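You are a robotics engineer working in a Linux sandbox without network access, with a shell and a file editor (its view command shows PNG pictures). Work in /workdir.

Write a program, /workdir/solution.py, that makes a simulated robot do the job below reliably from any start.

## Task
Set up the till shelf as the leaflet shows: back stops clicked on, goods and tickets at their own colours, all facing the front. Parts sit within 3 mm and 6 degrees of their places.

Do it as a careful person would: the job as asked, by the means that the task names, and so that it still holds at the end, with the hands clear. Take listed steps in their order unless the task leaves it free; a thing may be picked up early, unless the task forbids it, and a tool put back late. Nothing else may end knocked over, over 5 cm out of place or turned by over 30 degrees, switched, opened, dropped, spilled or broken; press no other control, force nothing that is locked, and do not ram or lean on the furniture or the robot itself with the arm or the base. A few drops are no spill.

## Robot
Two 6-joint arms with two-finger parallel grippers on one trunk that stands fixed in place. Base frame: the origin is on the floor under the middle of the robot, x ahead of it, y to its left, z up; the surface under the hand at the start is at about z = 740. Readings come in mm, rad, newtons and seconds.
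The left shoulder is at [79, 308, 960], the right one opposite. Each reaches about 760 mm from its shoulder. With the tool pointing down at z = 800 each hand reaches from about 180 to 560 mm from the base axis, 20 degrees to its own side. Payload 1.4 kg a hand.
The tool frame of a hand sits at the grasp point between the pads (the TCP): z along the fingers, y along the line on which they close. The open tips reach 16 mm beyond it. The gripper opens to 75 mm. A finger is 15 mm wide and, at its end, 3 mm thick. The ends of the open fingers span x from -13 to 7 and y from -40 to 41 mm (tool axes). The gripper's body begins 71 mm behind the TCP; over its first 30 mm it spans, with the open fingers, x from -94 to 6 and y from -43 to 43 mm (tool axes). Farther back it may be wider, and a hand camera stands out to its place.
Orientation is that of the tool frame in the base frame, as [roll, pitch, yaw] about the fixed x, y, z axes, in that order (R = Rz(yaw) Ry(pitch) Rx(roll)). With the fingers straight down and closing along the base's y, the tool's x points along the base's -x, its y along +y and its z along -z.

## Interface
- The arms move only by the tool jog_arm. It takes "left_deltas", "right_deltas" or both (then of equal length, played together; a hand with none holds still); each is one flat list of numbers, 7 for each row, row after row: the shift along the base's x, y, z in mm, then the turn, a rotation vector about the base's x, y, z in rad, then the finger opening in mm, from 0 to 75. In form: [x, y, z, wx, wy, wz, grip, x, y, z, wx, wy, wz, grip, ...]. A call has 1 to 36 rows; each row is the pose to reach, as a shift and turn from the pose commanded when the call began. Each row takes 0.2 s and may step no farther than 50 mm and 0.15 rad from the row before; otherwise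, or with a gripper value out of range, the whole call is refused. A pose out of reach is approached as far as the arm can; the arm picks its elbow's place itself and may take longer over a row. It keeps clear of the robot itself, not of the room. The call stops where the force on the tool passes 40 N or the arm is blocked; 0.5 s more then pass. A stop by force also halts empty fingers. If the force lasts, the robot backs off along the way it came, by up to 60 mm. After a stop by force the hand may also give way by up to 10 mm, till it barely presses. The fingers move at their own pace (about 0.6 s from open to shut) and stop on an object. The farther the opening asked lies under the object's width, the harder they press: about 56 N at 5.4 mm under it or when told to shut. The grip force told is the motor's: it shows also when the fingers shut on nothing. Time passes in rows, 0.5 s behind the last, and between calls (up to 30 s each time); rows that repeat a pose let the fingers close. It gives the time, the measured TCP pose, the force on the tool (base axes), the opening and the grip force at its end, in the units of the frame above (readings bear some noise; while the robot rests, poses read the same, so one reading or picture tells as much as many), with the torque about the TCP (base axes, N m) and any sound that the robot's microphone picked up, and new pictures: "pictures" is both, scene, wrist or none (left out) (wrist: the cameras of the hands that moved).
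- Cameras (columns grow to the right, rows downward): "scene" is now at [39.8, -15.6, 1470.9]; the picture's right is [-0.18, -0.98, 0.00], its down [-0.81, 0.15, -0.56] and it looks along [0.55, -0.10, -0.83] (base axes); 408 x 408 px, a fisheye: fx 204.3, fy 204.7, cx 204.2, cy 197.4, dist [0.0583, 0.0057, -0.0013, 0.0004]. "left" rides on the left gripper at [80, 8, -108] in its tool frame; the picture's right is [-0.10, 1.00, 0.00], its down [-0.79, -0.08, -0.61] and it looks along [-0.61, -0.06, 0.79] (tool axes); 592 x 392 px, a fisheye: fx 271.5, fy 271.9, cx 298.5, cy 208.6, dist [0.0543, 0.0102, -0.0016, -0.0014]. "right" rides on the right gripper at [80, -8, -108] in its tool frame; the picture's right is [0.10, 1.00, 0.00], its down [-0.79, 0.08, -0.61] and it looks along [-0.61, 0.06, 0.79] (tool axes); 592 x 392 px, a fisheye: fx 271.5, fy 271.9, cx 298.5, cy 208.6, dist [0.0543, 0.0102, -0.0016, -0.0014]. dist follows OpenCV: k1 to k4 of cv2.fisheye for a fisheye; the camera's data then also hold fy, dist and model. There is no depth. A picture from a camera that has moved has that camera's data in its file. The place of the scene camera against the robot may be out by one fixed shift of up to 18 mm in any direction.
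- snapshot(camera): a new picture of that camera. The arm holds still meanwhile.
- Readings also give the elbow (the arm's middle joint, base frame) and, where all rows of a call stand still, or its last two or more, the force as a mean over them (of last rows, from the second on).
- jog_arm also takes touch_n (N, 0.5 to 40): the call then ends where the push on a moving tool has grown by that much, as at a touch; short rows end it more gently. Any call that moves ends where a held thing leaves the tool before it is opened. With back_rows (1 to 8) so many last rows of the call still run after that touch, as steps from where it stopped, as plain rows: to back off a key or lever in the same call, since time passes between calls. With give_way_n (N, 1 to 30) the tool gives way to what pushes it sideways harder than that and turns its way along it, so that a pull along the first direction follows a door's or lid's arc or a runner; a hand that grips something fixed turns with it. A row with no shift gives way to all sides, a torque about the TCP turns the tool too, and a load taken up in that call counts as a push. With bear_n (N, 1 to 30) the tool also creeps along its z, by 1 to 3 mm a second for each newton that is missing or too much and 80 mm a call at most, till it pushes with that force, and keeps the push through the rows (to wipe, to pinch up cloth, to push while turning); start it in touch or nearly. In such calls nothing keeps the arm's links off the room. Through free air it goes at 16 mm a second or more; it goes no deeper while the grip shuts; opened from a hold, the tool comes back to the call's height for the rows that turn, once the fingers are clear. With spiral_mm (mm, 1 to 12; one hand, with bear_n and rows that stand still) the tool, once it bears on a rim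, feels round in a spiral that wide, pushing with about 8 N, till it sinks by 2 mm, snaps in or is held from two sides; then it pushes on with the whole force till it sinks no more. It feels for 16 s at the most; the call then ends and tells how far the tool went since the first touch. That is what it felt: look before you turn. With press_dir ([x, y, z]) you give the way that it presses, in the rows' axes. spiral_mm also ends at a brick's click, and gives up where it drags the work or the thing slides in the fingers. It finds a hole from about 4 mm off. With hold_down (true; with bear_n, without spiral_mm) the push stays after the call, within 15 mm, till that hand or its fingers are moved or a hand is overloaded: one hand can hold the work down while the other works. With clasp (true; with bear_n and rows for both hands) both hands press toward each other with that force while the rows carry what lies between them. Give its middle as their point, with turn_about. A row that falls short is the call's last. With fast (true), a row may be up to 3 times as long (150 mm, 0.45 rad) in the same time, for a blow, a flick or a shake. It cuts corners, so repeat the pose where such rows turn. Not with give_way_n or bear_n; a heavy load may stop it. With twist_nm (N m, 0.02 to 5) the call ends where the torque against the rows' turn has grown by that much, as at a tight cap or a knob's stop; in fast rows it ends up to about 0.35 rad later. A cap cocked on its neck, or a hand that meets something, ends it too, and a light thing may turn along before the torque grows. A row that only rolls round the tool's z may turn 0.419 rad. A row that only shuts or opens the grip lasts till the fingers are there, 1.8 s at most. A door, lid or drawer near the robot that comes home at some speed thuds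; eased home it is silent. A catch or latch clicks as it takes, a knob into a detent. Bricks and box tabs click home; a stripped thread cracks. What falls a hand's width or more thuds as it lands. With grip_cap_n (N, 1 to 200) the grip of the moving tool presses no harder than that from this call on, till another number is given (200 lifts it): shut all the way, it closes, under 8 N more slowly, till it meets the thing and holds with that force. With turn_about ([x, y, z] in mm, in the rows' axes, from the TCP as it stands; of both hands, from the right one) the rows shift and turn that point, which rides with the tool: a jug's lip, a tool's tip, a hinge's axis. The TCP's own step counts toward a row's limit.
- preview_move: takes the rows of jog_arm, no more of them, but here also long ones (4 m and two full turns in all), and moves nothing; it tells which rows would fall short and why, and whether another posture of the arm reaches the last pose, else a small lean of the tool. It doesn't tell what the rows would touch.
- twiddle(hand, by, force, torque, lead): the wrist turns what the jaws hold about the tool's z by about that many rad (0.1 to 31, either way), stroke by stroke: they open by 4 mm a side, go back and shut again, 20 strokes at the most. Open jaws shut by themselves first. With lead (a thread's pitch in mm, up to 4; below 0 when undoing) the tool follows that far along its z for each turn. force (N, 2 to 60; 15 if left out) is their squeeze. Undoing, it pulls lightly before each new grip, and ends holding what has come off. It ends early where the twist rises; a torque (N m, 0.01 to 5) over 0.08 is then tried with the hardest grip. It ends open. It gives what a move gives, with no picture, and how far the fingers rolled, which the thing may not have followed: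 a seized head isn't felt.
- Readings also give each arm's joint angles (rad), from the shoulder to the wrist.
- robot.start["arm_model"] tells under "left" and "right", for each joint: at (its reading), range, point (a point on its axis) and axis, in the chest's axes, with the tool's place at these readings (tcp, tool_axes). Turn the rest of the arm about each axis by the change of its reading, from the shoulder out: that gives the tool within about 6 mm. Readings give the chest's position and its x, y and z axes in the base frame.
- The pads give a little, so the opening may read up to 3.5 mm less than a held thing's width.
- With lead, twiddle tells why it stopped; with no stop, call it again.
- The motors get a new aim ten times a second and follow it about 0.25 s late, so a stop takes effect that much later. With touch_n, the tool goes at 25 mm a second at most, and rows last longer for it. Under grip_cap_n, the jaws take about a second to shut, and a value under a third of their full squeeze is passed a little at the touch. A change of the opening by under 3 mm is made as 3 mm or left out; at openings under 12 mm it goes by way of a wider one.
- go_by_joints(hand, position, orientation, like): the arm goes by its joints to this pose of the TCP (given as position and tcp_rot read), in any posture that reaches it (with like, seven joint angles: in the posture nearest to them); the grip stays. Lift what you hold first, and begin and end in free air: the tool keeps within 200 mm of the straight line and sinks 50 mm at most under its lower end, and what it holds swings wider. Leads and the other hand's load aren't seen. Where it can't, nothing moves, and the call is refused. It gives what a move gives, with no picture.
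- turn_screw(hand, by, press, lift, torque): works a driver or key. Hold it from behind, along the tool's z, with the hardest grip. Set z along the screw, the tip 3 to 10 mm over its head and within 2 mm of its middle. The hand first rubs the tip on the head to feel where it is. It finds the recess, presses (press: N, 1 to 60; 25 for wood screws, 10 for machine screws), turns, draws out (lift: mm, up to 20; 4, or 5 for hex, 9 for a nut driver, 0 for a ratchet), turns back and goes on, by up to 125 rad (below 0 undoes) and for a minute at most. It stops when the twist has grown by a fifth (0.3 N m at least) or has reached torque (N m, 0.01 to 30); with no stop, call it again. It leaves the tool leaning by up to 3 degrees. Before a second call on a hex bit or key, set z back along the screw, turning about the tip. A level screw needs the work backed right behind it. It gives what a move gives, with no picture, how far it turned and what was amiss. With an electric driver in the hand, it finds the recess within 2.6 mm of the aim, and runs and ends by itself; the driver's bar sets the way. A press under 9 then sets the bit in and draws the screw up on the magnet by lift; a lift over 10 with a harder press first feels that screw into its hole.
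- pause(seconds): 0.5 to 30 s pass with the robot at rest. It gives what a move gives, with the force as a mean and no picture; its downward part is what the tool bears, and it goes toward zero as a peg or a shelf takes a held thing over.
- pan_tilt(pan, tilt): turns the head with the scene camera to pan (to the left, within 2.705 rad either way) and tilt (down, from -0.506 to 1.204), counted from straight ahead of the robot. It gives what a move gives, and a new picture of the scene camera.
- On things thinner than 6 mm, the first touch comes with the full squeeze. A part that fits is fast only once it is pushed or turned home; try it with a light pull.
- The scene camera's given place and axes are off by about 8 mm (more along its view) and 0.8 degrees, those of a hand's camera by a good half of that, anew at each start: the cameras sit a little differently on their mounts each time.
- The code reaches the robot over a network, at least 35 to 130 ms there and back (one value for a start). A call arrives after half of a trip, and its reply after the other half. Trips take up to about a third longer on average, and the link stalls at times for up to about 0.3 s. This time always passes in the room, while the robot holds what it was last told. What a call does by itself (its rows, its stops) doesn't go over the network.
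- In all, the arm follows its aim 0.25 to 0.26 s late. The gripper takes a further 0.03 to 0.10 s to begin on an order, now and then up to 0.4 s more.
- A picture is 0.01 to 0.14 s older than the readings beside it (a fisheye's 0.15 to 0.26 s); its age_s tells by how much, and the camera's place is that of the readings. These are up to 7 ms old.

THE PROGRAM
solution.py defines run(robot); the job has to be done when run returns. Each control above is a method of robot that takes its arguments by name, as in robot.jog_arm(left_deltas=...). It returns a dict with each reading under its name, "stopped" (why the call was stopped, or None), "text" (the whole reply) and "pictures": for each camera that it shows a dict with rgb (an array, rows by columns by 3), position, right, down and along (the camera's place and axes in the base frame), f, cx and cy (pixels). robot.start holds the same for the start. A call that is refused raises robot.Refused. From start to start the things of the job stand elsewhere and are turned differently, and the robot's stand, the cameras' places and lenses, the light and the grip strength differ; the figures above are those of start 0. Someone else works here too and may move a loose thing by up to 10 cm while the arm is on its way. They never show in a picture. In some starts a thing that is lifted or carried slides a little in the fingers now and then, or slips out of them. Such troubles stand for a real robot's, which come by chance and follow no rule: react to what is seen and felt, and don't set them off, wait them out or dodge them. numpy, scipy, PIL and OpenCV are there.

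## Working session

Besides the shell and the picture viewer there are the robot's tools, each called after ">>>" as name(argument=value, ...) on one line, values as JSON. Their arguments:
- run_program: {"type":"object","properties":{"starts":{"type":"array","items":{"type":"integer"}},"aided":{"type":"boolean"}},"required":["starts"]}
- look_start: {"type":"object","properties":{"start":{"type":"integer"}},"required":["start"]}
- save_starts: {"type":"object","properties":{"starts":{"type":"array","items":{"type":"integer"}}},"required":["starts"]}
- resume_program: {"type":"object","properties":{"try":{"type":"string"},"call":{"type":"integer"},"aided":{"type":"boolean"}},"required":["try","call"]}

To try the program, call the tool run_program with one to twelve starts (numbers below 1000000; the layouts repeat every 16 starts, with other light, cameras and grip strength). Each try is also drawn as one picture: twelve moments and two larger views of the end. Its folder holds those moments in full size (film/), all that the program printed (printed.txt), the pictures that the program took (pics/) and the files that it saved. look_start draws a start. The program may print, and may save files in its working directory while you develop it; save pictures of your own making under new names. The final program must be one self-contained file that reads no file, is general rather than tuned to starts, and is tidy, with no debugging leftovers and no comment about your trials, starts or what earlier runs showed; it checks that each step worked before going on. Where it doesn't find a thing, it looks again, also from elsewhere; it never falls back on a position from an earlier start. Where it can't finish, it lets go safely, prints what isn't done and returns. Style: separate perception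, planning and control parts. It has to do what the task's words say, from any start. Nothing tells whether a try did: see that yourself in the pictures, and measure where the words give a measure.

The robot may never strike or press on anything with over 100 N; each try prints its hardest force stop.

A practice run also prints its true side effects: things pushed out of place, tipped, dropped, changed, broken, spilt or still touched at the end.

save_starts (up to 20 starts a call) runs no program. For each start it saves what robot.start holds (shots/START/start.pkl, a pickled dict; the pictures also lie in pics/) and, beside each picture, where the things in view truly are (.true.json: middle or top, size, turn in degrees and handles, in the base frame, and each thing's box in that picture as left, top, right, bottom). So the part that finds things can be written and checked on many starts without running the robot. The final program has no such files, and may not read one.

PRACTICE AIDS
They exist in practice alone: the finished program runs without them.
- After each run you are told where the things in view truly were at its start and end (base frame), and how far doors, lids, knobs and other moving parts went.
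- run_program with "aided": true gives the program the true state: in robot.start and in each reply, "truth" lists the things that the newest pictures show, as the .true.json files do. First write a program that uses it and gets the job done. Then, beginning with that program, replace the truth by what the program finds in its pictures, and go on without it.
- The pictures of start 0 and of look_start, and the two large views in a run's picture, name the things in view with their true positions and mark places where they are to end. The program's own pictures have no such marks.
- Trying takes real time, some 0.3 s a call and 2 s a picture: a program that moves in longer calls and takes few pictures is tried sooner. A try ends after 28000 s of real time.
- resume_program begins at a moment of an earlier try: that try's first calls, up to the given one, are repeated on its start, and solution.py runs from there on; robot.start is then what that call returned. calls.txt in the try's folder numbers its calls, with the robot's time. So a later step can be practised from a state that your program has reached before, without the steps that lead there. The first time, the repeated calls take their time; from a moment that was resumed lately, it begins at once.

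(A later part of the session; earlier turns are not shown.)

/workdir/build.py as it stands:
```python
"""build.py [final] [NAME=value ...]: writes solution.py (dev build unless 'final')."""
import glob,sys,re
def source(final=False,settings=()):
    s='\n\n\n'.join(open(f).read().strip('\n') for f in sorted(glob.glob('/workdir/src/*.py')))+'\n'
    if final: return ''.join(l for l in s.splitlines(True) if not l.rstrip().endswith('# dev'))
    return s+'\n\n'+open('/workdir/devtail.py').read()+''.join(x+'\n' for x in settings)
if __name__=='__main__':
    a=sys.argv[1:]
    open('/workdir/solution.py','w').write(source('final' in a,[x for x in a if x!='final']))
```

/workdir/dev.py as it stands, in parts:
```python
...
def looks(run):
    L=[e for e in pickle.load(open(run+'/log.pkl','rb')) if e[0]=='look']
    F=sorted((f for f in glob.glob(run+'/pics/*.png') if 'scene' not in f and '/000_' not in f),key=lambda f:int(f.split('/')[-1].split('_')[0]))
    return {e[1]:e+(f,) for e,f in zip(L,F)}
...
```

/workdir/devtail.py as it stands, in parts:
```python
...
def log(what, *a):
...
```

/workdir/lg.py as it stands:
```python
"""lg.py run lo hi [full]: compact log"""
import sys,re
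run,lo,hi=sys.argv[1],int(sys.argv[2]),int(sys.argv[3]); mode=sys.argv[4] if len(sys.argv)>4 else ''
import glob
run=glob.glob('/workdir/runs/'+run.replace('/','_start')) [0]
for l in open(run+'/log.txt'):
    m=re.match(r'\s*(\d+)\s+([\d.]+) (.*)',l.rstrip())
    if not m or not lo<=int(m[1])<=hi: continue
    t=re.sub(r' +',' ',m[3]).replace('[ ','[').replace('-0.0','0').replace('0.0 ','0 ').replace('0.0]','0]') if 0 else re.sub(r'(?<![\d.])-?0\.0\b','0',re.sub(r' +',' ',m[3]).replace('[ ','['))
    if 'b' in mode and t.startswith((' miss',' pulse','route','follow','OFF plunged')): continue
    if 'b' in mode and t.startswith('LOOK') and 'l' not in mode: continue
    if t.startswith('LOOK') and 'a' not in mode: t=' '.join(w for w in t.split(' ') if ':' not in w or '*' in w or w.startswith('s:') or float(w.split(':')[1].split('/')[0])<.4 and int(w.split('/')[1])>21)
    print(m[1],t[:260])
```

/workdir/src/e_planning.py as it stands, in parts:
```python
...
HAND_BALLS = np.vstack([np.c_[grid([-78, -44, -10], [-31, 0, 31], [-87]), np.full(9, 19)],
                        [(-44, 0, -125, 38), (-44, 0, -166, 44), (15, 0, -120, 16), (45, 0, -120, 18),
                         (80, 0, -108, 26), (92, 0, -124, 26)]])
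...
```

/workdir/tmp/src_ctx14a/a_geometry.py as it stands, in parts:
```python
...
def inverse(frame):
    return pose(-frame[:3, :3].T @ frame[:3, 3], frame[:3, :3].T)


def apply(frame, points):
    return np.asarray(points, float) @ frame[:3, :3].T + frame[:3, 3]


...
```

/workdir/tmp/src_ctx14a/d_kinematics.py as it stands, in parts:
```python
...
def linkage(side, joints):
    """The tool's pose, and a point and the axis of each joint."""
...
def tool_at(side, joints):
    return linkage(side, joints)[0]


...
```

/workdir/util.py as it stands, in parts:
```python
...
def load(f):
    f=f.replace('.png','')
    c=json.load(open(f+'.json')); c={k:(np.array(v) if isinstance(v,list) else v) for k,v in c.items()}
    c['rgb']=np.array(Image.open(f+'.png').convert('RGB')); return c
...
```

>>> run_program(starts=[0,1,3,6,129])

```text
start 0: the program ran to its end; ended at 672 s after 365 calls; force stops 0; side effects: none; picture: runs/036_start0/film.png
truly, at the start (base frame, mm): shelf divider middle [540.0, 153.0, 775.0], turned -90.0 degrees; shelf divider middle [540.0, 107.0, 775.0], turned -90.0 degrees; bubble mix bottle middle [539.0, -269.0, 801.0], turned -85.0 degrees; bubble mix bottle middle [639.0, -370.0, 801.0], turned -102.0 degrees; pink price ticket middle [585.0, 225.0, 769.0], turned -90.0 degrees; cotton bud box middle [637.0, -256.0, 799.0], turned -115.0 degrees; cotton bud box middle [435.0, -390.0, 799.0], turned -98.0 degrees; blue price ticket middle [465.0, 225.0, 769.0], turned -90.0 degrees; hand gel bottle middle [465.0, -243.0, 803.0], turned -109.0 degrees; hand gel bottle middle [540.0, -378.0, 803.0], turned -106.0 degrees; green price ticket middle [525.0, 225.0, 769.0], turned -90.0 degrees; back stop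 middle [443.0, 295.0, 774.0], turned -82.0 degrees; back stop middle [540.0, 312.0, 774.0], turned -81.0 degrees; back stop middle [727.0, 272.0, 774.0], turned -95.0 degrees; till shelf middle [534.0, -50.0, 774.0], turned -90.0 degrees
truly, at the end (base frame, mm): shelf divider middle [540.0, 153.0, 775.0], turned -90.0 degrees; shelf divider middle [540.0, 107.0, 775.0], turned -90.0 degrees; bubble mix bottle middle [542.0, 26.0, 825.0], turned -91.0 degrees; bubble mix bottle middle [367.0, -489.0, 801.0], turned -90.0 degrees; pink price ticket middle [585.0, 225.0, 769.0], turned -90.0 degrees; cotton bud box middle [359.0, 430.0, 799.0], turned -67.0 degrees; cotton bud box middle [521.0, -44.0, 823.0], turned -91.0 degrees; blue price ticket middle [465.0, 225.0, 769.0], turned -90.0 degrees; hand gel bottle middle [525.0, -120.0, 827.0], turned -90.0 degrees; hand gel bottle middle [447.0, -371.0, 803.0], turned -89.0 degrees; green price ticket middle [525.0, 225.0, 769.0], turned -90.0 degrees; back stop middle [443.0, 295.0, 774.0], turned -82.0 degrees; back stop middle [540.0, 312.0, 774.0], turned -81.0 degrees; back stop middle [727.0, 272.0, 774.0], turned -95.0 degrees
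rear blue box: dropped on purpose
rear green bottle: dropped on purpose
rear pink bottle: dropped on purpose
rear pink bottle: the pink bottle has been moved
rear pink bottle: the fingers do not come round the pink bottle
rear pink bottle: the fingers do not come round the pink bottle
rear pink bottle: the fingers do not come round the pink bottle
rear pink bottle: the fingers do not come round the pink bottle
The shelf is set up.
wall 1146 s, sim 672 s, calls 365

start 1: the program ran to its end; ended at 469 s after 243 calls; force stops 0; side effects: none; picture: runs/036_start1/film.png
truly, at the start (base frame, mm): shelf divider middle [540.0, 103.0, 775.0], turned -90.0 degrees; shelf divider middle [540.0, 57.0, 775.0], turned -90.0 degrees; bubble mix bottle middle [561.0, -310.0, 801.0], turned -85.0 degrees; bubble mix bottle middle [690.0, -368.0, 801.0], turned -86.0 degrees; pink price ticket middle [585.0, 175.0, 769.0], turned -90.0 degrees; cotton bud box middle [716.0, -191.0, 799.0], turned -89.0 degrees; cotton bud box middle [440.0, -405.0, 799.0], turned -59.0 degrees; blue price ticket middle [465.0, 175.0, 769.0], turned -90.0 degrees; hand gel bottle middle [404.0, -278.0, 803.0], turned -114.0 degrees; hand gel bottle middle [536.0, -414.0, 803.0], turned -83.0 degrees; green price ticket middle [525.0, 175.0, 769.0], turned -90.0 degrees; back stop middle [363.0, 213.0, 774.0], turned -60.0 degrees; back stop middle [516.0, 283.0, 774.0], turned -106.0 degrees; back stop middle [689.0, 176.0, 774.0], turned -105.0 degrees; till shelf middle [534.0, -100.0, 774.0], turned -90.0 degrees
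truly, at the end (base frame, mm): shelf divider middle [540.0, 103.0, 775.0], turned -90.0 degrees; shelf divider middle [540.0, 57.0, 775.0], turned -90.0 degrees; bubble mix bottle middle [543.0, -23.0, 825.0], turned -90.0 degrees; bubble mix bottle middle [423.0, -485.0, 801.0], turned -66.0 degrees; pink price ticket middle [585.0, 175.0, 769.0], turned -90.0 degrees; cotton bud box middle [343.0, 0.0, 799.0], turned -89.0 degrees; cotton bud box middle [521.0, -93.0, 823.0], turned -89.0 degrees; blue price ticket middle [465.0, 175.0, 769.0], turned -90.0 degrees; hand gel bottle middle [393.0, -273.0, 803.0], turned -113.0 degrees; hand gel bottle middle [524.0, -170.0, 827.0], turned -91.0 degrees; green price ticket middle [525.0, 175.0, 769.0], turned -90.0 degrees; back stop middle [358.0, 219.0, 774.0], turned -65.0 degrees; back stop middle [516.0, 283.0, 774.0], turned -106.0 degrees; back stop middle [689.0, 176.0, 774.0], turned -105.0 degrees
rear blue box: dropped on purpose
rear blue box: the left arm is held up
rear green bottle: dropped on purpose
rear pink bottle: dropped on purpose
The shelf is set up.
wall 819 s, sim 469 s, calls 243

start 3: the program ran to its end; ended at 404 s after 250 calls; force stops 0; side effects: none; picture: runs/036_start3/film.png
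truly, at the start (base frame, mm): shelf divider middle [540.0, 153.0, 775.0], turned -90.0 degrees; shelf divider middle [540.0, 107.0, 775.0], turned -90.0 degrees; bubble mix bottle middle [544.0, -267.0, 801.0], turned -92.0 degrees; bubble mix bottle middle [699.0, -362.0, 801.0], turned -96.0 degrees; pink price ticket middle [585.0, 225.0, 769.0], turned -90.0 degrees; cotton bud box middle [646.0, -242.0, 799.0], turned -88.0 degrees; cotton bud box middle [441.0, -332.0, 799.0], turned -103.0 degrees; blue price ticket middle [465.0, 225.0, 769.0], turned -90.0 degrees; hand gel bottle middle [437.0, -227.0, 803.0], turned -80.0 degrees; hand gel bottle middle [568.0, -348.0, 803.0], turned -113.0 degrees; green price ticket middle [525.0, 225.0, 769.0], turned -90.0 degrees; back stop middle [468.0, 316.0, 774.0], turned -81.0 degrees; back stop middle [413.0, 235.0, 774.0], turned -107.0 degrees; back stop middle [553.0, 365.0, 774.0], turned -68.0 degrees
truly, at the end (base frame, mm): shelf divider middle [540.0, 153.0, 775.0], turned -90.0 degrees; shelf divider middle [540.0, 107.0, 775.0], turned -90.0 degrees; bubble mix bottle middle [543.0, 27.0, 825.0], turned -90.0 degrees; bubble mix bottle middle [437.0, -469.0, 801.0], turned -90.0 degrees; pink price ticket middle [585.0, 225.0, 769.0], turned -90.0 degrees; cotton bud box middle [522.0, -44.0, 823.0], turned -90.0 degrees; cotton bud box middle [441.0, -332.0, 799.0], turned -103.0 degrees; blue price ticket middle [465.0, 225.0, 769.0], turned -90.0 degrees; hand gel bottle middle [437.0, -227.0, 803.0], turned -80.0 degrees; hand gel bottle middle [523.0, -120.0, 827.0], turned -90.0 degrees; green price ticket middle [525.0, 225.0, 769.0], turned -90.0 degrees; back stop middle [468.0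, 316.0, 774.0], turned -81.0 degrees; back stop middle [413.0, 235.0, 774.0], turned -107.0 degrees; back stop middle [553.0, 365.0, 774.0], turned -68.0 degrees
rear blue box: again on purpose
rear blue box: dropped on purpose
rear green bottle: dropped on purpose
rear pink bottle: dropped on purpose
The shelf is set up.
wall 707 s, sim 404 s, calls 250

start 6: the program ran to its end; ended at 442 s after 256 calls; force stops 0; side effects: none; picture: runs/036_start6/film.png
truly, at the start (base frame, mm): shelf divider middle [490.0, 503.0, 775.0], turned -90.0 degrees; shelf divider middle [490.0, 457.0, 775.0], turned -90.0 degrees; bubble mix bottle middle [490.0, 137.0, 801.0], turned -86.0 degrees; bubble mix bottle middle [680.0, 10.0, 801.0], turned -80.0 degrees; pink price ticket middle [535.0, 575.0, 769.0], turned -90.0 degrees; cotton bud box middle [593.0, 100.0, 799.0], turned -80.0 degrees; cotton bud box middle [296.0, 85.0, 799.0], turned -101.0 degrees; blue price ticket middle [415.0, 575.0, 769.0], turned -90.0 degrees; hand gel bottle middle [387.0, 107.0, 803.0], turned -96.0 degrees; hand gel bottle middle [524.0, 35.0, 803.0], turned -96.0 degrees; green price ticket middle [475.0, 575.0, 769.0], turned -90.0 degrees; back stop middle [354.0, 675.0, 774.0], turned -73.0 degrees; back stop middle [604.0, 584.0, 774.0], turned -87.0 degrees; back stop middle [567.0, 706.0, 774.0], turned -98.0 degrees; till shelf middle [484.0, 300.0, 774.0], turned -90.0 degrees
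truly, at the end (base frame, mm): shelf divider middle [490.0, 503.0, 775.0], turned -90.0 degrees; shelf divider middle [490.0, 457.0, 775.0], turned -90.0 degrees; bubble mix bottle middle [493.0, 378.0, 825.0], turned -91.0 degrees; bubble mix bottle middle [416.0, 54.0, 801.0], turned -70.0 degrees; pink price ticket middle [535.0, 575.0, 769.0], turned -90.0 degrees; cotton bud box middle [472.0, 308.0, 823.0], turned -90.0 degrees; cotton bud box middle [296.0, 85.0, 799.0], turned -101.0 degrees; blue price ticket middle [415.0, 575.0, 769.0], turned -90.0 degrees; hand gel bottle middle [475.0, 230.0, 827.0], turned -90.0 degrees; hand gel bottle middle [340.0, -64.0, 803.0], turned -138.0 degrees; green price ticket middle [475.0, 575.0, 769.0], turned -90.0 degrees; back stop middle [354.0, 675.0, 774.0], turned -73.0 degrees; back stop middle [604.0, 584.0, 774.0], turned -87.0 degrees; back stop middle [567.0, 706.0, 774.0], turned -98.0 degrees
rear blue box: again on purpose
rear blue box: dropped on purpose
rear green bottle: dropped on purpose
rear pink bottle: dropped on purpose
The shelf is set up.
wall 767 s, sim 442 s, calls 256

start 129: the program ran to its end; ended at 84 s after 53 calls; force stops 0; side effects: none; picture: runs/036_start129/film.png
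truly, at the start (base frame, mm): shelf divider middle [540.0, 103.0, 775.0], turned -90.0 degrees; shelf divider middle [540.0, 57.0, 775.0], turned -90.0 degrees; bubble mix bottle middle [561.0, -310.0, 801.0], turned -85.0 degrees; bubble mix bottle middle [690.0, -368.0, 801.0], turned -86.0 degrees; pink price ticket middle [585.0, 175.0, 769.0], turned -90.0 degrees; cotton bud box middle [716.0, -191.0, 799.0], turned -89.0 degrees; cotton bud box middle [440.0, -405.0, 799.0], turned -59.0 degrees; blue price ticket middle [465.0, 175.0, 769.0], turned -90.0 degrees; hand gel bottle middle [404.0, -278.0, 803.0], turned -114.0 degrees; hand gel bottle middle [536.0, -414.0, 803.0], turned -83.0 degrees; green price ticket middle [525.0, 175.0, 769.0], turned -90.0 degrees; back stop middle [363.0, 213.0, 774.0], turned -60.0 degrees; back stop middle [516.0, 283.0, 774.0], turned -106.0 degrees; back stop middle [689.0, 176.0, 774.0], turned -105.0 degrees
truly, at the end (base frame, mm): shelf divider middle [540.0, -50.0, 791.0], turned -90.0 degrees; shelf divider middle [320.0, -122.0, 741.0], turned 57.0 degrees; bubble mix bottle middle [561.0, -310.0, 801.0], turned -85.0 degrees; bubble mix bottle middle [690.0, -368.0, 801.0], turned -86.0 degrees; pink price ticket middle [585.0, 175.0, 769.0], turned -90.0 degrees; cotton bud box middle [716.0, -191.0, 799.0], turned -89.0 degrees; cotton bud box middle [440.0, -405.0, 799.0], turned -59.0 degrees; blue price ticket middle [465.0, 175.0, 769.0], turned -90.0 degrees; hand gel bottle middle [404.0, -278.0, 803.0], turned -114.0 degrees; hand gel bottle middle [536.0, -414.0, 803.0], turned -83.0 degrees; green price ticket middle [525.0, 175.0, 769.0], turned -90.0 degrees; back stop middle [363.0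, 213.0, 774.0], turned -60.0 degrees; back stop middle [516.0, 283.0, 774.0], turned -106.0 degrees; back stop middle [689.0, 176.0, 774.0], turned -105.0 degrees
right divider: dropped on purpose
right divider: the divider is not where it was
right divider: the divider is not where it was
right divider: the divider is not where it was
right divider: the divider is not where it was
right divider: the divider is not to be found
right divider: the divider is not to be found
right divider: the divider is not to be found
right divider: the divider is not to be found
right divider: the divider is not to be found
right divider: the divider is not to be found
right divider: the divider is not to be found
right divider: the divider is not to be found
right divider: the divider is not to be found
Not done: right divider
wall 130 s, sim 84 s, calls 53
```

```bash
cd /workdir; python lg.py 036/0 150 300 b | grep -v " locate\|OFF lined\|OFF seen" | cut -c1-200 | head -60; echo; python lg.py 036/1 0 110 b | grep -v " locate\|OFF lined\|OFF seen" | cut -c1-200 | head -40; grep -h "BODY\|hunt\|in lane" runs/036_start[36]/log.txt
```

```text
163 OFF seated rear green bottle [0.8 0.6 0] [-0.2 0.3 0]
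164 grip 40.0 -> 39.8 N 0 None
166 OFF left rear green bottle [0.5 0.7 0] [0 0 0]
166 PLAN pink bottle [624.0 -362.0 740.0] yaw -14 -> rear pink bottle [531.0 37.0] yaw -1 right tilt 40 yaw 24 cost 7.7
168 PLAN pink bottle [624.0 -361.0 740.0] yaw -13 -> rear pink bottle [531.0 37.0] yaw -1 right tilt 40 yaw 24 cost 7.7
171 grip 0 -> 26.6 N 41.8 None
174 grip 75.0 -> 74.6 N 0.1 None
174 DROPPED pink bottle [390.0 -480.0] [-0.5 -0.5 0.7]
174 SETBACK dropped on purpose
175 grip 58.0 -> 57.2 N 0.1 None
182 hunt pink bottle [421.0 -447.9 764.7]
182 BODY
184 BODY
184 PLAN pink bottle [422.0 -448.0 764.0] top [-0.7, -0.7, 0] -> desk [451.0 -423.0] top [-0.3, -0.9, 0] right tilt 50 yaw -120 cost 8.9
186 BODY
186 PLAN pink bottle [422.0 -449.0 767.0] top [-0.7, -0.7, 0] -> desk [451.0 -423.0] top [-0.3, -0.9, 0] right tilt 55 yaw -120 cost 8.9
188 SOUGHT pink bottle [-0.8 -0.4 1.3] [-45.9 -44.7 4.3] support 0.65 -> 0.88
188 SETBACK the pink bottle has been moved
189 BODY
191 BODY
191 PLAN pink bottle [422.0 -449.0 765.0] top [-0.7, -0.7, 0] -> desk [451.0 -423.0] top [-0.3, -0.9, 0] right tilt 45 yaw 180 cost 9.0
193 BODY
193 PLAN pink bottle [422.0 -449.0 766.0] top [-0.7, -0.7, 0] -> desk [451.0 -423.0] top [-0.3, -0.9, 0] right tilt 55 yaw 180 cost 8.7
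195 BODY
195 PLAN pink bottle [422.0 -448.0 766.0] top [-0.7, -0.7, 0] -> desk [451.0 -423.0] top [-0.3, -0.9, 0] right tilt 60 yaw 180 cost 9.4
198 BODY
198 PLAN pink bottle [422.0 -448.0 765.0] top [-0.7, -0.7, 0] -> desk [451.0 -423.0] top [-0.3, -0.9, 0] right tilt 60 yaw 180 cost 9.3
201 grip 0 -> 49.2 N 32.6 None
206 grip 66.0 -> 66.2 N 0 None
209 SOUGHT pink bottle [1.1 -0.6 -1.7] [22.3 65.8 0.4] support 0.87 -> 0.95
209 PLAN pink bottle [452.0 -424.0 766.0] top [-0.3, -0.9, 0] -> desk [350.0 -480.0] yaw 0 right tilt 60 yaw -105 cost 16.3
211 PLAN pink bottle [453.0 -426.0 765.0] top [-0.3, -0.9, 0] -> desk [510.0 -480.0] yaw 0 right tilt 45 yaw -90 cost 13.1
213 PLAN pink bottle [453.0 -427.0 765.0] top [-0.4, -0.9, 0] -> desk [510.0 -480.0] yaw 0 right tilt 45 yaw -90 cost 13.3
219 SETBACK the fingers do not come round the pink bottle
222 PLAN pink bottle [453.0 -425.0 765.0] top [-0.3, -0.9, 0] -> desk [350.0 -480.0] yaw 0 right tilt 60 yaw -105 cost 16.0
224 PLAN pink bottle [453.0 -425.0 765.0] top [-0.4, -0.9, 0] -> desk [510.0 -480.0] yaw 0 right tilt 45 yaw -90 cost 13.0
226 PLAN pink bottle [453.0 -426.0 765.0] top [-0.3, -0.9, 0] -> desk [350.0 -480.0] yaw 0 right tilt 55 yaw -105 cost 13.9
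228 PLAN pink bottle [453.0 -426.0 765.0] top [-0.3, -0.9, 0] -> desk [510.0 -480.0] yaw 0 right tilt 45 yaw -90 cost 12.5
230 PLAN pink bottle [454.0 -426.0 766.0] top [-0.4, -0.9, 0] -> desk [510.0 -480.0] yaw 0 right tilt 45 yaw -90 cost 12.4
236 SETBACK the fingers do not come round the pink bottle
239 PLAN pink bottle [453.0 -425.0 765.0] top [-0.3, -0.9, 0] -> desk [350.0 -480.0] yaw 0 right tilt 60 yaw -105 cost 13.2
241 PLAN pink bottle [453.0 -424.0 765.0] top [-0.3, -0.9, 0] -> desk [510.0 -480.0] yaw 0 right tilt 45 yaw -90 cost 13.4
243 PLAN pink bottle [454.0 -426.0 766.0] top [-0.3, -0.9, 0] -> desk [510.0 -480.0] yaw 0 right tilt 45 yaw -90 cost 12.5
249 SETBACK the fingers do not come round the pink bottle
252 PLAN pink bottle [452.0 -424.0 766.0] top [-0.3, -0.9, 0] -> desk [350.0 -480.0] yaw 0 right tilt 60 yaw -105 cost 13.6
254 PLAN pink bottle [453.0 -424.0 765.0] top [-0.3, -0.9, 0] -> desk [510.0 -480.0] yaw 0 right tilt 45 yaw -90 cost 13.4
256 PLAN pink bottle [453.0 -425.0 765.0] top [-0.3, -0.9, 0] -> desk [510.0 -480.0] yaw 0 right tilt 45 yaw -90 cost 13.3
262 SETBACK the fingers do not come round the pink bottle
265 PLAN pink bottle [453.0 -425.0 764.0] top [-0.3, -0.9, 0] -> desk [350.0 -480.0] yaw 0 right tilt 60 yaw -105 cost 13.5
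267 PLAN pink bottle [454.0 -424.0 765.0] top [-0.3, -0.9, 0] -> desk [350.0 -480.0] yaw 0 right tilt 60 yaw -105 cost 13.6
271 grip 0 -> 27.0 N 44.6 None
282 OFF seated desk [1.3 2.4 -1.4] [0.9 0.4 -0.7]
283 grip 44.0 -> 43.9 N 0.1 None
285 PLAN pink bottle [525.0 -258.0 740.0] yaw 48 -> rear pink bottle [531.0 37.0] yaw -1 right tilt 40 yaw 24 cost 7.7
288 SOUGHT pink bottle [0 0 0.1] [0 0 -44.8] support 0.76 -> 0.95
288 PLAN pink bottle [524.0 -258.0 740.0] yaw 4 -> rear pink bottle [531.0 37.0] yaw -1 right tilt 40 yaw 24 cost 7.7
290 PLAN pink bottle [524.0 -258.0 740.0] yaw 4 -> rear pink bottle [531.0 37.0] yaw -1 right tilt 40 yaw 24 cost 7.7
294 grip 0 -> 26.8 N 43.3 None

5 survey [546.1 -91.7] 0.2 [('divider', 546, 65), ('divider', 546, 111), ('blue ticket', 470, 183), ('green ticket', 530, 183), ('pink ticket', 590, 183), ('green bottle', 542, -410), ('green bottle',
5 PLAN blue box [726.0 -186.0 740.0] yaw 0 -> rear blue box [528.0 -85.0] yaw 0 right tilt 60 yaw 0 cost 49.4
7 PLAN blue box [722.0 -182.0 740.0] yaw 0 -> rear blue box [528.0 -85.0] yaw 0 right tilt 55 yaw 0 cost 24.6
9 PLAN blue box [723.0 -180.0 740.0] yaw 1 -> rear blue box [528.0 -85.0] yaw 0 right tilt 55 yaw 0 cost 25.4
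13 grip 0 -> 48.6 N 20.5 None
16 grip 75.0 -> 74.8 N 0.1 None
16 DROPPED blue box [350.0 360.0] [0.5 -0.7 0.5]
16 SETBACK dropped on purpose
17 grip 72.0 -> 71.7 N 0.4 None
26 hunt blue box [338.5 369.6 779.9]
26 BODY
28 BODY
28 PLAN blue box [337.0 370.0 781.0] top [0.5, -0.9, 0] -> desk [350.0 0] yaw 0 left tilt 50 yaw -90 cost 21.7
30 BODY
30 PLAN blue box [340.0 372.0 783.0] top [0.5, -0.9, 0] -> desk [350.0 0] yaw 0 left tilt 50 yaw -90 cost 22.9
32 SETBACK the left arm is held up
33 BODY
35 BODY
35 PLAN blue box [338.0 369.0 779.0] top [0.5, -0.9, 0] -> desk [350.0 0] yaw 0 left tilt 50 yaw -90 cost 22.1
37 BODY
37 PLAN blue box [339.0 370.0 781.0] top [0.5, -0.9, 0] -> desk [350.0 0] yaw 0 left tilt 60 yaw -90 cost 23.8
41 grip 0 -> 35.4 N 11.6 None
50 OFF seated desk [-2.7 2.3 -1.1] [0.5 0.9 -0.2]
51 grip 52.0 -> 52.4 N 0.1 None
53 PLAN blue box [447.0 -398.0 740.0] yaw 32 -> rear blue box [528.0 -85.0] yaw 0 right tilt 25 yaw 0 cost 12.8
57 PLAN blue box [447.0 -398.0 740.0] yaw 32 -> rear blue box [528.0 -85.0] yaw 0 right tilt 25 yaw 0 cost 6.8
60 grip 0 -> 48.6 N 19.5 None
63 mouth [-5.0 0 55.0] ['', '']
75 OFF seated rear blue box [0.2 0.3 0.2] [-0.7 0.4 1.1]
76 grip 62.0 -> 61.5 N 0.2 None
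78 OFF left rear blue box [-0.5 0.6 0] [0 0 1.5]
78 PLAN green bottle [543.0 -405.0 740.0] yaw 9 -> rear green bottle [531.0 -162.0] yaw 0 right tilt 20 yaw 0 cost 4.3
80 PLAN green bottle [544.0 -405.0 740.0] yaw 7 -> rear green bottle [531.0 -162.0] yaw 0 right tilt 20 yaw 0 cost 4.3
84 grip 0 -> 22.8 N 41.6 None
87 grip 75.0 -> 74.8 N 0 None
87 DROPPED green bottle [510.0 -440.0] [-0.5 -0.6 0.7]
87 SETBACK dropped on purpose
88 grip 54.0 -> 54.1 N 0.1 None
95 hunt green bottle [537.5 -405.5 757.7]
95 BODY
  41   58.2 DROPPED in lane
  52   75.3 hunt blue box [514.6 -48.7 763.8]
  97  148.2 hunt green bottle [ 479.7 -430.8  756.9]
  97  148.2 BODY
  99  152.1 BODY
 102  159.5 BODY
 171  271.0 hunt pink bottle [ 598.5 -390.2  766.4]
 171  271.0 BODY
 173  275.4 BODY
 175  282.3 BODY
  42   56.5 DROPPED in lane
  50   69.3 hunt blue box [481.8 293.5 763.8]
  92  139.9 hunt green bottle [ 588.3 -135.4  758.1]
  92  139.9 BODY
  94  145.3 BODY
  97  158.4 BODY
 189  329.8 hunt pink bottle [610.0 -44.8 761.8]
 189  329.8 BODY
 191  334.3 BODY
 193  339.9 BODY
```

```bash
cd /workdir; python lg.py 036/0 211 220 | cut -c1-220;  python lg.py 036/1 30 33 | cut -c1-220; python ov.py runs/036_start0 1.2 cols=2 213 215; cp tmp/a.png tmp/b.png; python ov.py runs/036_start1 1.2 cols=2 30 35; python -c "
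import cv2,numpy as np
cv2.imwrite('tmp/a.png',np.vstack([cv2.imread('tmp/b.png'),cv2.imread('tmp/a.png')]))"; cat src/d_kinematics.py
```

```text
211  locate pink bottle [432.0 -483.0 766.0] -> [431.6 -482.7 766.0] top [-0.35, -0.94, 0.02] back [0.05, 0.01, 1.0] support 0.81/143 col 0.96
211  locate pink bottle [432.0 -483.0 766.0] -> [431.7 -482.7 766.0] top [-0.35, -0.94, 0.02] back [-0.8, 0.31, 0.5] support 0.78/125 col 0.95
211  locate pink bottle [431.0 -483.0 766.0] -> [431.3 -482.5 766.1] top [-0.35, -0.94, 0.03] back [-0.01, 0.03, 1.0] support 0.80/142 col 0.96
211  locate pink bottle [432.0 -483.0 766.0] -> [431.6 -482.7 766.2] top [-0.35, -0.94, 0.02] back [-0.11, 0.06, 0.99] support 0.81/142 col 0.96
211 LOOK r tool [-0.4 -2.3 -0.9] [-0.3 -0.1 -0.2] pb*:0.93/160 col 0.99
211 PLAN pink bottle [453.0 -426.0 765.0] top [-0.3, -0.9, 0] -> desk [510.0 -480.0] yaw 0 right tilt 45 yaw -90 cost 13.1
211 route right [[391, -560, 826]]
212 follow r 6 rows, short [-3 2 -1 7 8 -7] [-1 1 1 -1 1 -1] mm [-1.0 0.2 1.0] open 57.8
213  locate pink bottle [432.0 -484.0 766.0] -> [432.2 -483.9 766.0] top [-0.35, -0.94, 0.02] back [0.04, 0, 1.0] support 0.87/132 col 0.93
213  locate pink bottle [444.0 -450.0 768.0] -> [444.3 -449.9 768.2] top [0.36, 0.93, -0.05] back [0.89, -0.33, 0.32] support 0.65/129 col 0.92
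213  locate pink bottle [432.0 -484.0 766.0] -> [432.3 -483.8 765.9] top [-0.35, -0.94, 0.01] back [-0.82, 0.32, 0.47] support 0.85/132 col 0.93
213  locate pink bottle [445.0 -449.0 768.0] -> [444.5 -449.5 768.4] top [0.38, 0.92, -0.1] back [0.06, 0.08, 0.99] support 0.54/112 col 0.87
213 LOOK r tool [-0.3 -0.8 0.4] [-0.2 0 0] pb*:0.98/154 col 0.98
213 PLAN pink bottle [453.0 -427.0 765.0] top [-0.4, -0.9, 0] -> desk [510.0 -480.0] yaw 0 right tilt 45 yaw -90 cost 13.3
214 follow r 5 rows, short [8 16 26 -51 14 -17] [1 1 1 -1 1 1] mm [1.5 5.5 -12.7] open 57.8
215  locate pink bottle [442.0 -452.0 770.0] -> [442.5 -451.7 769.9] top [0.34, 0.94, 0] back [-0.8, 0.29, 0.53] support 0.52/96 col 0.88
215  locate pink bottle [442.0 -452.0 770.0] -> [442.3 -451.8 769.8] top [0.34, 0.94, 0.01] back [0.06, -0.03, 1.0] support 0.59/115 col 0.88
215  locate pink bottle [444.0 -450.0 768.0] -> [444.0 -450.2 768.4] top [0.34, 0.94, -0.01] back [0.89, -0.32, 0.31] support 0.74/140 col 0.96
215  locate pink bottle [445.0 -450.0 769.0] -> [444.6 -449.9 769.4] top [0.36, 0.93, -0.1] back [0.31, -0.02, 0.95] support 0.57/99 col 0.91
215 LOOK r tool [-0.2 0 0.3] [0 0 0] pb*:0.95/192 col 0.98
215  miss [-1.9 -6.3 -3.3 0.2 0.2 0.6]
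216  pulse [14 26 0 -27 0 -24] -> [7 8 -19 13 -7 -15]
216  miss [-2.3 -5.9 -2.3 0.2 0 0.4]
217  pulse [9 25 0 -23 0 -20] -> [2 5 -11 11 -1 -10]
217  miss [-2.3 -6.1 -2.0 0.1 -0.1 0.4]
218  pulse [8 26 0 -24 0 -16] -> [1 4 -8 7 -3 -8]
218  miss [-2.1 -5.9 -1.9 0.1 -0.2 0.4]
219  pulse [7 25 0 -24 0 -13] -> [0 -1 0 1 -4 -1]
219 SETBACK the fingers do not come round the pink bottle
220 follow r 5 rows, short [-3 -4 10 -5 0 -6] [-1 -1 -1 1 -1 -1] mm [-1.6 -0.3 -0.4] open 57.8
220 route right [[325, -430, 965]]
30  locate blue box [358.0 326.0 799.0] -> [357.9 325.9 798.8] top [0, 0, 1.0] back [0.88, 0.47, 0] support 0.44/121 col 0.83
30  locate blue box [366.0 331.0 799.0] -> [366.3 330.7 798.8] top [0, 0, 1.0] back [-0.88, -0.47, 0] support 0.42/121 col 0.79
30  locate blue box [358.0 326.0 799.0] -> [357.6 326.0 798.8] top [0, 0, 1.0] back [0.88, 0.47, 0] support 0.44/122 col 0.83
30  locate blue box [358.0 326.0 799.0] -> [357.9 325.9 798.8] top [0, 0, 1.0] back [0.88, 0.47, 0] support 0.44/121 col 0.83
30  locate blue box [366.0 331.0 799.0] -> [366.3 330.7 798.8] top [0, 0, 1.0] back [-0.88, -0.47, 0] support 0.42/121 col 0.79
30  locate blue box [358.0 326.0 799.0] -> [357.6 326.0 798.8] top [0, 0, 1.0] back [0.88, 0.47, 0] support 0.44/122 col 0.83
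30  locate blue box [351.0 344.0 780.0] -> [351.2 344.2 779.9] top [-0.46, 0.88, 0.08] back [0.88, 0.47, -0.02] support 0.90/145 col 0.96
30  locate blue box [351.0 344.0 780.0] -> [351.1 344.1 779.9] top [-0.46, 0.88, 0.08] back [-0.88, -0.47, 0.02] support 0.90/145 col 0.97
30  locate blue box [366.0 320.0 780.0] -> [365.9 320.2 780.0] top [0.46, -0.89, -0.03] back [0.89, 0.46, 0.04] support 0.97/142 col 0.98
30  locate blue box [365.0 320.0 780.0] -> [364.6 319.7 779.8] top [0.47, -0.88, -0.04] back [-0.88, -0.47, 0.01] support 0.82/138 col 0.94
30 LOOK l tool [0.4 -0.6 -0.7] [0 -0.1 0.1] bb*:0.99/141 col 0.98
30 BODY
30 PLAN blue box [340.0 372.0 783.0] top [0.5, -0.9, 0] -> desk [350.0 0] yaw 0 left tilt 50 yaw -90 cost 22.9
31 follow l 6 rows, short [29 63 41 -130 37 -27] [1 1 1 -1 1 1] mm [0.1 13.4 -35.1] open 59.8
32 SETBACK the left arm is held up
33 follow l 5 rows, short [-2 -7 -5 4 -2 -2] [-1 -1 -1 1 -1 -1] mm [0.9 -1.4 3.1] open 59.8
33 BODY
33 route left [[247, 312, 965]]
# ======================================================================================
# Planning: the arms' kinematics
# ======================================================================================

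SIGN = {'left': 1, 'right': -1}
UPPER_ARM, FOREARM, FOREARM_RISE, WRIST_LINK = 264.0, 245.0, 60.0, 74.0
TOOL_ON_WRIST = np.array([44.0, 0.0, 166.3])
TOOL_AXES = np.array([[0.0, 0.0, 1.0], [0.0, 1.0, 0.0], [-1.0, 0.0, 0.0]])
JOINT_LOW = np.array([-2.0, -1.43, 0.5, -1.43, -1.43, -1.95])
JOINT_HIGH = np.array([2.0, 1.95, 2.95, 1.43, 1.43, 1.95])
LONGEST_SPAN = 505.0


def tool_axes(yaw=0.0, tilt=0.0):
    """Fingers down and closing along y, then tilted forward, then turned about the vertical."""
    return turn((0, 0, yaw)) @ turn((0, np.pi / 2 - tilt, 0)) @ TOOL_AXES


def shoulder(side):
    return np.array([60.0, 300.0 * SIGN[side], 960.0])


def linkage(side, joints):
    """The tool's pose, and a point and the axis of each joint."""
    base = turn((0, 0, joints[0]))
    upper, fore, link = (base @ turn((0, angle - np.pi / 2, 0)) for angle in np.cumsum(joints[1:4]))
    hand = link @ turn((0, 0, joints[4])) @ turn((joints[5], 0, 0)) @ TOOL_AXES
    points = np.cumsum([shoulder(side), 20 * base[:, 0], UPPER_ARM * upper[:, 0],
                        fore @ (FOREARM, 0, FOREARM_RISE), WRIST_LINK * link[:, 0], np.zeros(3)], 0)
    axes = np.array([base[:, 2], base[:, 1], base[:, 1], base[:, 1], link[:, 2], hand[:, 2]])
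    return pose(points[5] + hand @ TOOL_ON_WRIST, hand), points, axes


def tool_at(side, joints):
    return linkage(side, joints)[0]


def jacobian(side, joints, point=None):
    """The twist at a point (the tool's if none) for each rad of each joint."""
    tool, points, axes = linkage(side, joints)
    return np.c_[np.cross(axes, (tool[:3, 3] if point is None else point) - points), axes].T


def joints_for(side, tool, longest=LONGEST_SPAN):
    """The joint angles for a pose of the tool, or the nearest ones, and the reach to spare in mm."""
    wrist = tool[:3, 3] - tool[:3, :3] @ TOOL_ON_WRIST - shoulder(side)
    yaw = np.arctan2(wrist[1], wrist[0])
    x_axis, _, z_axis = tool[:3, :3].T @ turn((0, 0, yaw))
    pitch = np.arctan2(-z_axis[2], z_axis[0])
    out = np.hypot(wrist[0], wrist[1]) - 20 - WRIST_LINK * np.cos(pitch)
    up = wrist[2] + WRIST_LINK * np.sin(pitch)
    forearm, span = np.hypot(FOREARM, FOREARM_RISE), np.clip(np.hypot(out, up), 1.0, longest)
    at_elbow, at_shoulder = np.arccos(np.clip(
        [(UPPER_ARM ** 2 + forearm ** 2 - span ** 2) / (2 * UPPER_ARM * forearm),
         (UPPER_ARM ** 2 + span ** 2 - forearm ** 2) / (2 * UPPER_ARM * span)], -1, 1))
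    lift = np.pi / 2 - np.arctan2(up, out) - at_shoulder
    elbow = np.pi - at_elbow + np.arctan2(FOREARM_RISE, FOREARM)
    under = -np.array([np.sin(pitch), 0, np.cos(pitch)])
    roll = np.arctan2(np.cross(under, x_axis) @ z_axis, under @ x_axis)
    joints = np.array([yaw, lift, elbow, pitch - lift - elbow + np.pi / 2, np.arcsin(np.clip(z_axis[1], -1, 1)), roll])
    return joints, min(longest - np.hypot(out, up), 200 * np.minimum(joints - JOINT_LOW, JOINT_HIGH - joints).min())


class ArmModel:
    """Where an arm truly is. A Kalman filter learns the errors of its six joints and of its base from pictures."""

    def __init__(self, side, mount):
        self.side, self.mount = side, mount
        self.errors = np.zeros(9)
        self.doubt = np.diag([0.015, 0.015, 0.015, 0.025, 0.025, 0.025, 15.0, 15.0, 6.0]) ** 2
        self.calibrated = False

    def tool(self, joints):
        return shifted(tool_at(self.side, joints + self.errors[:6]), self.errors[6:])

    def reach(self, tool):
        """The joint readings that bring the tool to a pose, or near to it, and the reach to spare."""
        joints, spare = joints_for(self.side, shifted(tool, -self.errors[6:]))
        return np.clip(joints, JOINT_LOW, JOINT_HIGH) - self.errors[:6], spare

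    def exactly(self, tool):
        """The same for a pose that may lie a little beyond the planned reach."""
        joints = joints_for(self.side, shifted(tool, -self.errors[6:]), LONGEST_SPAN + 6)[0] - self.errors[:6]
        return np.clip(joints, JOINT_LOW - 0.075, JOINT_HIGH + 0.075)

    def rates(self, joints, point):
        return jacobian(self.side, joints + self.errors[:6], point - self.errors[6:])

    def camera(self, joints):
        """The hand camera's pose, its doubt, and its rates by the errors."""
        camera = self.tool(joints) @ self.mount
        rates = np.c_[self.rates(joints, camera[:3, 3]), np.eye(6, 3)]
        return camera, rates @ self.doubt @ rates.T + np.diag([0.1] * 3 + [3e-4] * 3) ** 2, rates

    def wander(self, change):
        """The errors drift as the posture changes."""
        self.doubt[np.diag_indices(6)] += 0.009 ** 2 * (np.abs(change) + 0.3 * np.abs(change).max()) + 0.001 ** 2

    def learn(self, joints, view):
        _, doubt, rates = self.camera(joints)
        gain = self.doubt @ rates.T @ np.linalg.inv(doubt)
        for _ in range(3):
            self.errors += gain @ difference(view.camera, self.tool(joints) @ self.mount)
        self.doubt -= gain @ (doubt - view.doubt_left) @ gain.T
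```

View /workdir/tmp/a.png

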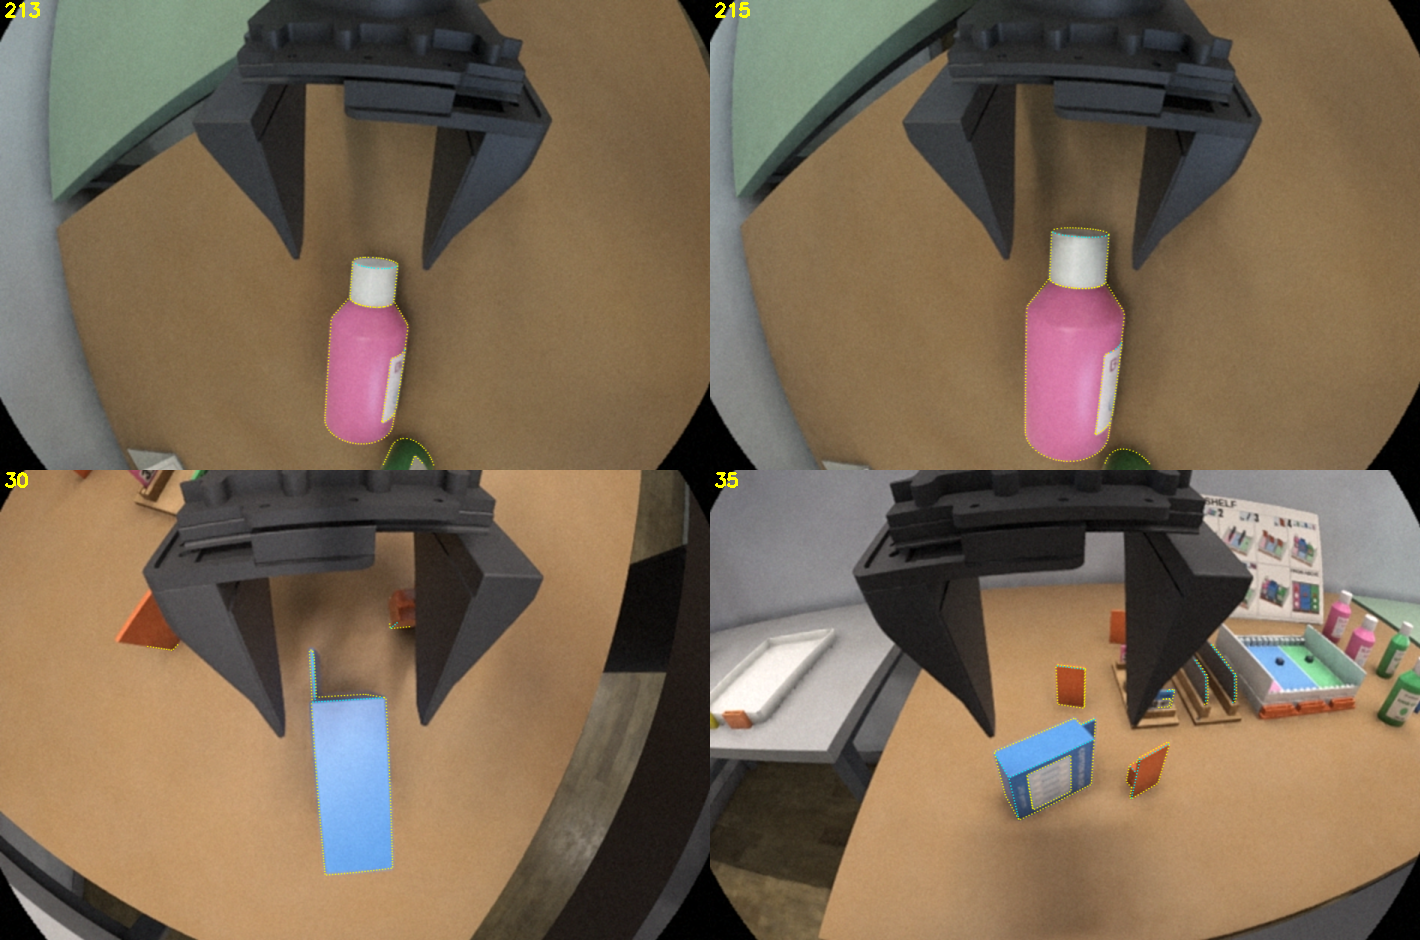

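```bash
cd /workdir; cat > tmp/t34.py <<'E'
import sys; sys.argv=['x']; sys.path.insert(0,'/workdir')
from dev import *
np.set_printoptions(precision=2)
for run,ns in (('runs/036_start0',(214,216,218,219,231,236,268,270)),('runs/036_start1',(31,38))):
    LOG=pickle.load(open(run+'/log.pkl','rb')); L=looks(run)
    for e in LOG:
        if e[0]=='send' and e[1] in ns:
            _,n,side,aims,q,st,F,w=e
            lk=L[max(k for k in L if k<=n+1)]; err=(lk[8]@inverse(lk[5]))[:3,3]-tool_at(side,lk[3])[:3,3]
            tool,pts,ax=linkage(side,q); c=apply(tool,HAND_BALLS[:,:3])+err
            print(n,side,'q',q,'F',F,'tcp',(tool[:3,3]+err).round(),'z',tool[:3,2],'x',tool[:3,0],'ball low %.0f'%(c[:,2]-HAND_BALLS[:,3]-740).min(),(c[:,2]-HAND_BALLS[:,3]).argmin(),'wrist z',(pts[3:5,2]+err[2]-740).round())
E
python tmp/t34.py
```

```text
214 right q [-0.90  1.25  1.00  1.18  0.76  0.79] F [-1.7, 1.8, 5.8] tcp [ 409.00 -541.00  785.00] z [ 0.41  0.59 -0.70] x [0.07 0.74 0.67] ball low 26 0 wrist z [202.00 131.00]
216 right q [-0.89  1.26  0.98  1.19  0.75  0.78] F [-3.5, 3.1, 2.3] tcp [ 410.00 -540.00  785.00] z [ 0.40  0.59 -0.70] x [0.05 0.75 0.66] ball low 27 0 wrist z [203.00 132.00]
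218 right q [-0.89  1.27  0.96  1.21  0.75  0.76] F [0.0, 0.0, 4.6] tcp [ 410.00 -539.00  785.00] z [ 0.39  0.60 -0.70] x [0.04 0.75 0.66] ball low 27 0 wrist z [203.00 132.00]
219 right q [-0.89  1.26  0.96  1.21  0.74  0.76] F [-0.6, -1.0, 4.3] tcp [ 410.00 -539.00  784.00] z [ 0.39  0.59 -0.70] x [0.04 0.75 0.66] ball low 27 0 wrist z [203.00 132.00]
231 right q [-0.90  1.24  1.01  1.18  0.76  0.79] F [-0.1, -3.4, 6.4] tcp [ 408.00 -541.00  786.00] z [ 0.41  0.59 -0.69] x [0.07 0.74 0.67] ball low 27 0 wrist z [203.00 132.00]
236 right q [-0.88  1.26  0.97  1.20  0.74  0.77] F [-2.5, 2.1, 4.4] tcp [ 411.00 -537.00  784.00] z [ 0.38  0.59 -0.71] x [0.05 0.75 0.65] ball low 27 0 wrist z [204.00 133.00]
268 right q [-0.81  1.17  1.05  1.15  0.46  1.03] F [0.1, -0.5, -0.7] tcp [ 412.00 -530.00  771.00] z [ 0.18  0.45 -0.87] x [0.28 0.83 0.49] ball low 50 0 wrist z [227.00 155.00]
270 right q [-0.82  1.17  1.06  1.14  0.49  1.05] F [-0.5, -0.4, 0.2] tcp [ 415.00 -533.00  774.00] z [ 0.21  0.46 -0.86] x [0.29 0.81 0.50] ball low 49 0 wrist z [227.00 155.00]
31 left q [-0.36  0.92  1.49  1.32  0.49  0.73] F [4.1, -7.9, 16.6] tcp [370.00 301.00 822.00] z [-0.30  0.61 -0.73] x [-0.21  0.71  0.68] ball low 71 2 wrist z [235.00 173.00]
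38 left q [-0.30  0.84  1.68  1.03  0.42  0.80] F [0.3, -0.9, 0.4] tcp [370.00 312.00 787.00] z [-0.23  0.50 -0.84] x [-0.30  0.78  0.55] ball low 57 2 wrist z [230.00 162.00]
```

```bash
cd /workdir; ls runs/036_start0/pics | sed -n 1,200p | grep scene | tr '\n' ' '; ls runs/036_start0/film
```

```text
000_scene.json 000_scene.png 003_scene.json 003_scene.png 005_scene.json 005_scene.png 025_scene.json 025_scene.png 027_scene.json 027_scene.png 110_scene.json 110_scene.png 112_scene.json 112_scene.png 208_scene.json 208_scene.png 210_scene.json 210_scene.png 00_0s.png
01_34s.png
02_56s.png
03_96s.png
04_125s.png
05_172s.png
06_223s.png
07_317s.png
08_360s.png
09_506s.png
10_600s.png
11_672s.png
```

```bash
cd /workdir; ls runs/035_start133 | head; cat runs/035_start133/printed.txt; python lg.py 035/133 0 700 b | grep -v "locate\|OFF lined\|OFF seen\|PLAN\|grip\|mouth" | cut -c1-170
```

```text
calls.txt
film
film.png
log.pkl
log.txt
pics
printed.txt
solution.py
blue ticket: the blue ticket has not stayed in its place
blue ticket: the blue ticket has not stayed in its place
second look: the pink ticket has not stayed in its place
second look: the pink ticket has not stayed in its place
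pink ticket: the pink ticket has not stayed in its place
The shelf is set up.
wall 2026 s, sim 897 s, calls 608
5 survey [491.7 298.6] -0.7 [('divider', 494, 456), ('divider', 494, 502), ('blue ticket', 420, 575), ('green ticket', 480, 574), ('pink ticket', 540, 573), ('green bottl
26 OFF seated right divider [0.4 0.2 0.3] [2.1 -0.2 0]
29 OFF left right divider [-0.1 0.3 0] [4.3 0.1 0]
46 OFF seated left divider [0.5 -0.3 0.3] [-1.8 -0.3 0.2]
49 OFF left left divider [-0.3 0 0] [2.0 0 -0.1]
66 !! ['heard: snap']
69 OFF left back stop of the green lane [0.2 0 0] [0 0 -0.8]
83 OFF seated desk [0.2 1.0 -0.2] [-0.1 0.3 -0.2]
115 !! ['heard: snap']
118 OFF left back stop of the blue lane [0 0 0] [0 0 0.9]
136 !! ['heard: snap']
139 OFF left back stop of the pink lane [0 -0.1 0] [0 0 -0.3]
147 SOUGHT blue box [0.1 0 -0.4] [0 0.2 0] support 0.96 -> 0.96
168 OFF seated rear blue box [-0.6 -0.5 0.4] [-0.3 0.6 0.5]
171 OFF left rear blue box [-1.2 -0.3 0] [0 0 0.6]
206 OFF seated rear green bottle [-0.8 0.4 0.1] [0 0.8 -0.2]
209 OFF left rear green bottle [-1.0 0.6 0] [0 0 0]
235 OFF seated rear pink bottle [1.7 0.5 0.2] [-0.5 0.2 0.1]
238 OFF left rear pink bottle [1.5 0.8 0] [0 0 0.1]
314 OFF seated front blue box [-0.3 0.7 1.2] [-0.5 2.3 0.4]
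317 SOUGHT blue box [-0.7 0.2 1.9] [-0.1 -0.7 -0.1] support 0.76 -> 0.90
317 OFF left front blue box [-1.4 0.9 2.0] [-0.1 -0.7 0.5]
354 OFF seated front green bottle [-0.4 0.2 0.6] [0 1.9 0.3]
357 OFF left front green bottle [-0.6 0.4 0] [0 0 0.2]
419 OFF seated front pink bottle [-0.6 0 0.7] [-1.3 2.5 0.6]
422 OFF left front pink bottle [-0.2 -0.1 0] [0 0 1.0]
444 OFF seated blue ticket [0.2 0.2 1.6] [-0.4 -0.2 0.1]
447 OFF left blue ticket [-0.4 0.3 0] [-0.1 4.9 -0.1]
447 SETBACK the blue ticket has not stayed in its place
468 OFF seated blue ticket [0.9 0.3 0] [-0.3 -1.7 0.2]
471 OFF left blue ticket [0.5 0.4 0] [0 -6.0 0]
471 SETBACK the blue ticket has not stayed in its place
488 OFF seated blue ticket [0.8 0.3 1.2] [-0.3 -0.1 0.1]
491 OFF left blue ticket [-0.2 0.3 0] [0 2.0 0]
507 OFF seated green ticket [0.7 0.5 0.6] [-0.1 0.1 0]
510 OFF left green ticket [0 0.2 0] [0 0.1 -0.1]
529 OFF seated pink ticket [0 0.4 0.7] [-0.1 0.3 0]
532 OFF left pink ticket [-0.3 0.3 0] [0 2.2 -0.1]
534 OFF left pink ticket [-0.3 0.2 0] [-0.1 3.2 0]
534 SETBACK the pink ticket has not stayed in its place
555 OFF seated pink ticket [0.3 0.4 0.4] [-0.2 -1.3 0]
558 OFF left pink ticket [-0.2 0.3 0] [0 2.0 -0.2]
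560 OFF left pink ticket [-0.3 -1.0 0] [0.1 5.5 -0.3]
560 SETBACK the pink ticket has not stayed in its place
578 OFF seated pink ticket [0.4 0.2 0.2] [0.3 -2.4 0.2]
581 OFF left pink ticket [0.2 0 0] [0.1 -3.1 -0.3]
581 SETBACK the pink ticket has not stayed in its place
598 OFF seated pink ticket [0.5 0.1 0.2] [0.2 -1.2 -0.1]
601 OFF left pink ticket [0.1 -0.2 0] [0.1 -2.2 -0.2]
603 OFF left pink ticket [0.1 -0.4 0] [0.1 -0.7 -0.2]
605 OFF left green ticket [0 0.4 0] [-0.1 0 0]
607 OFF left blue ticket [0 0.3 0] [0 -0.6 0]
```

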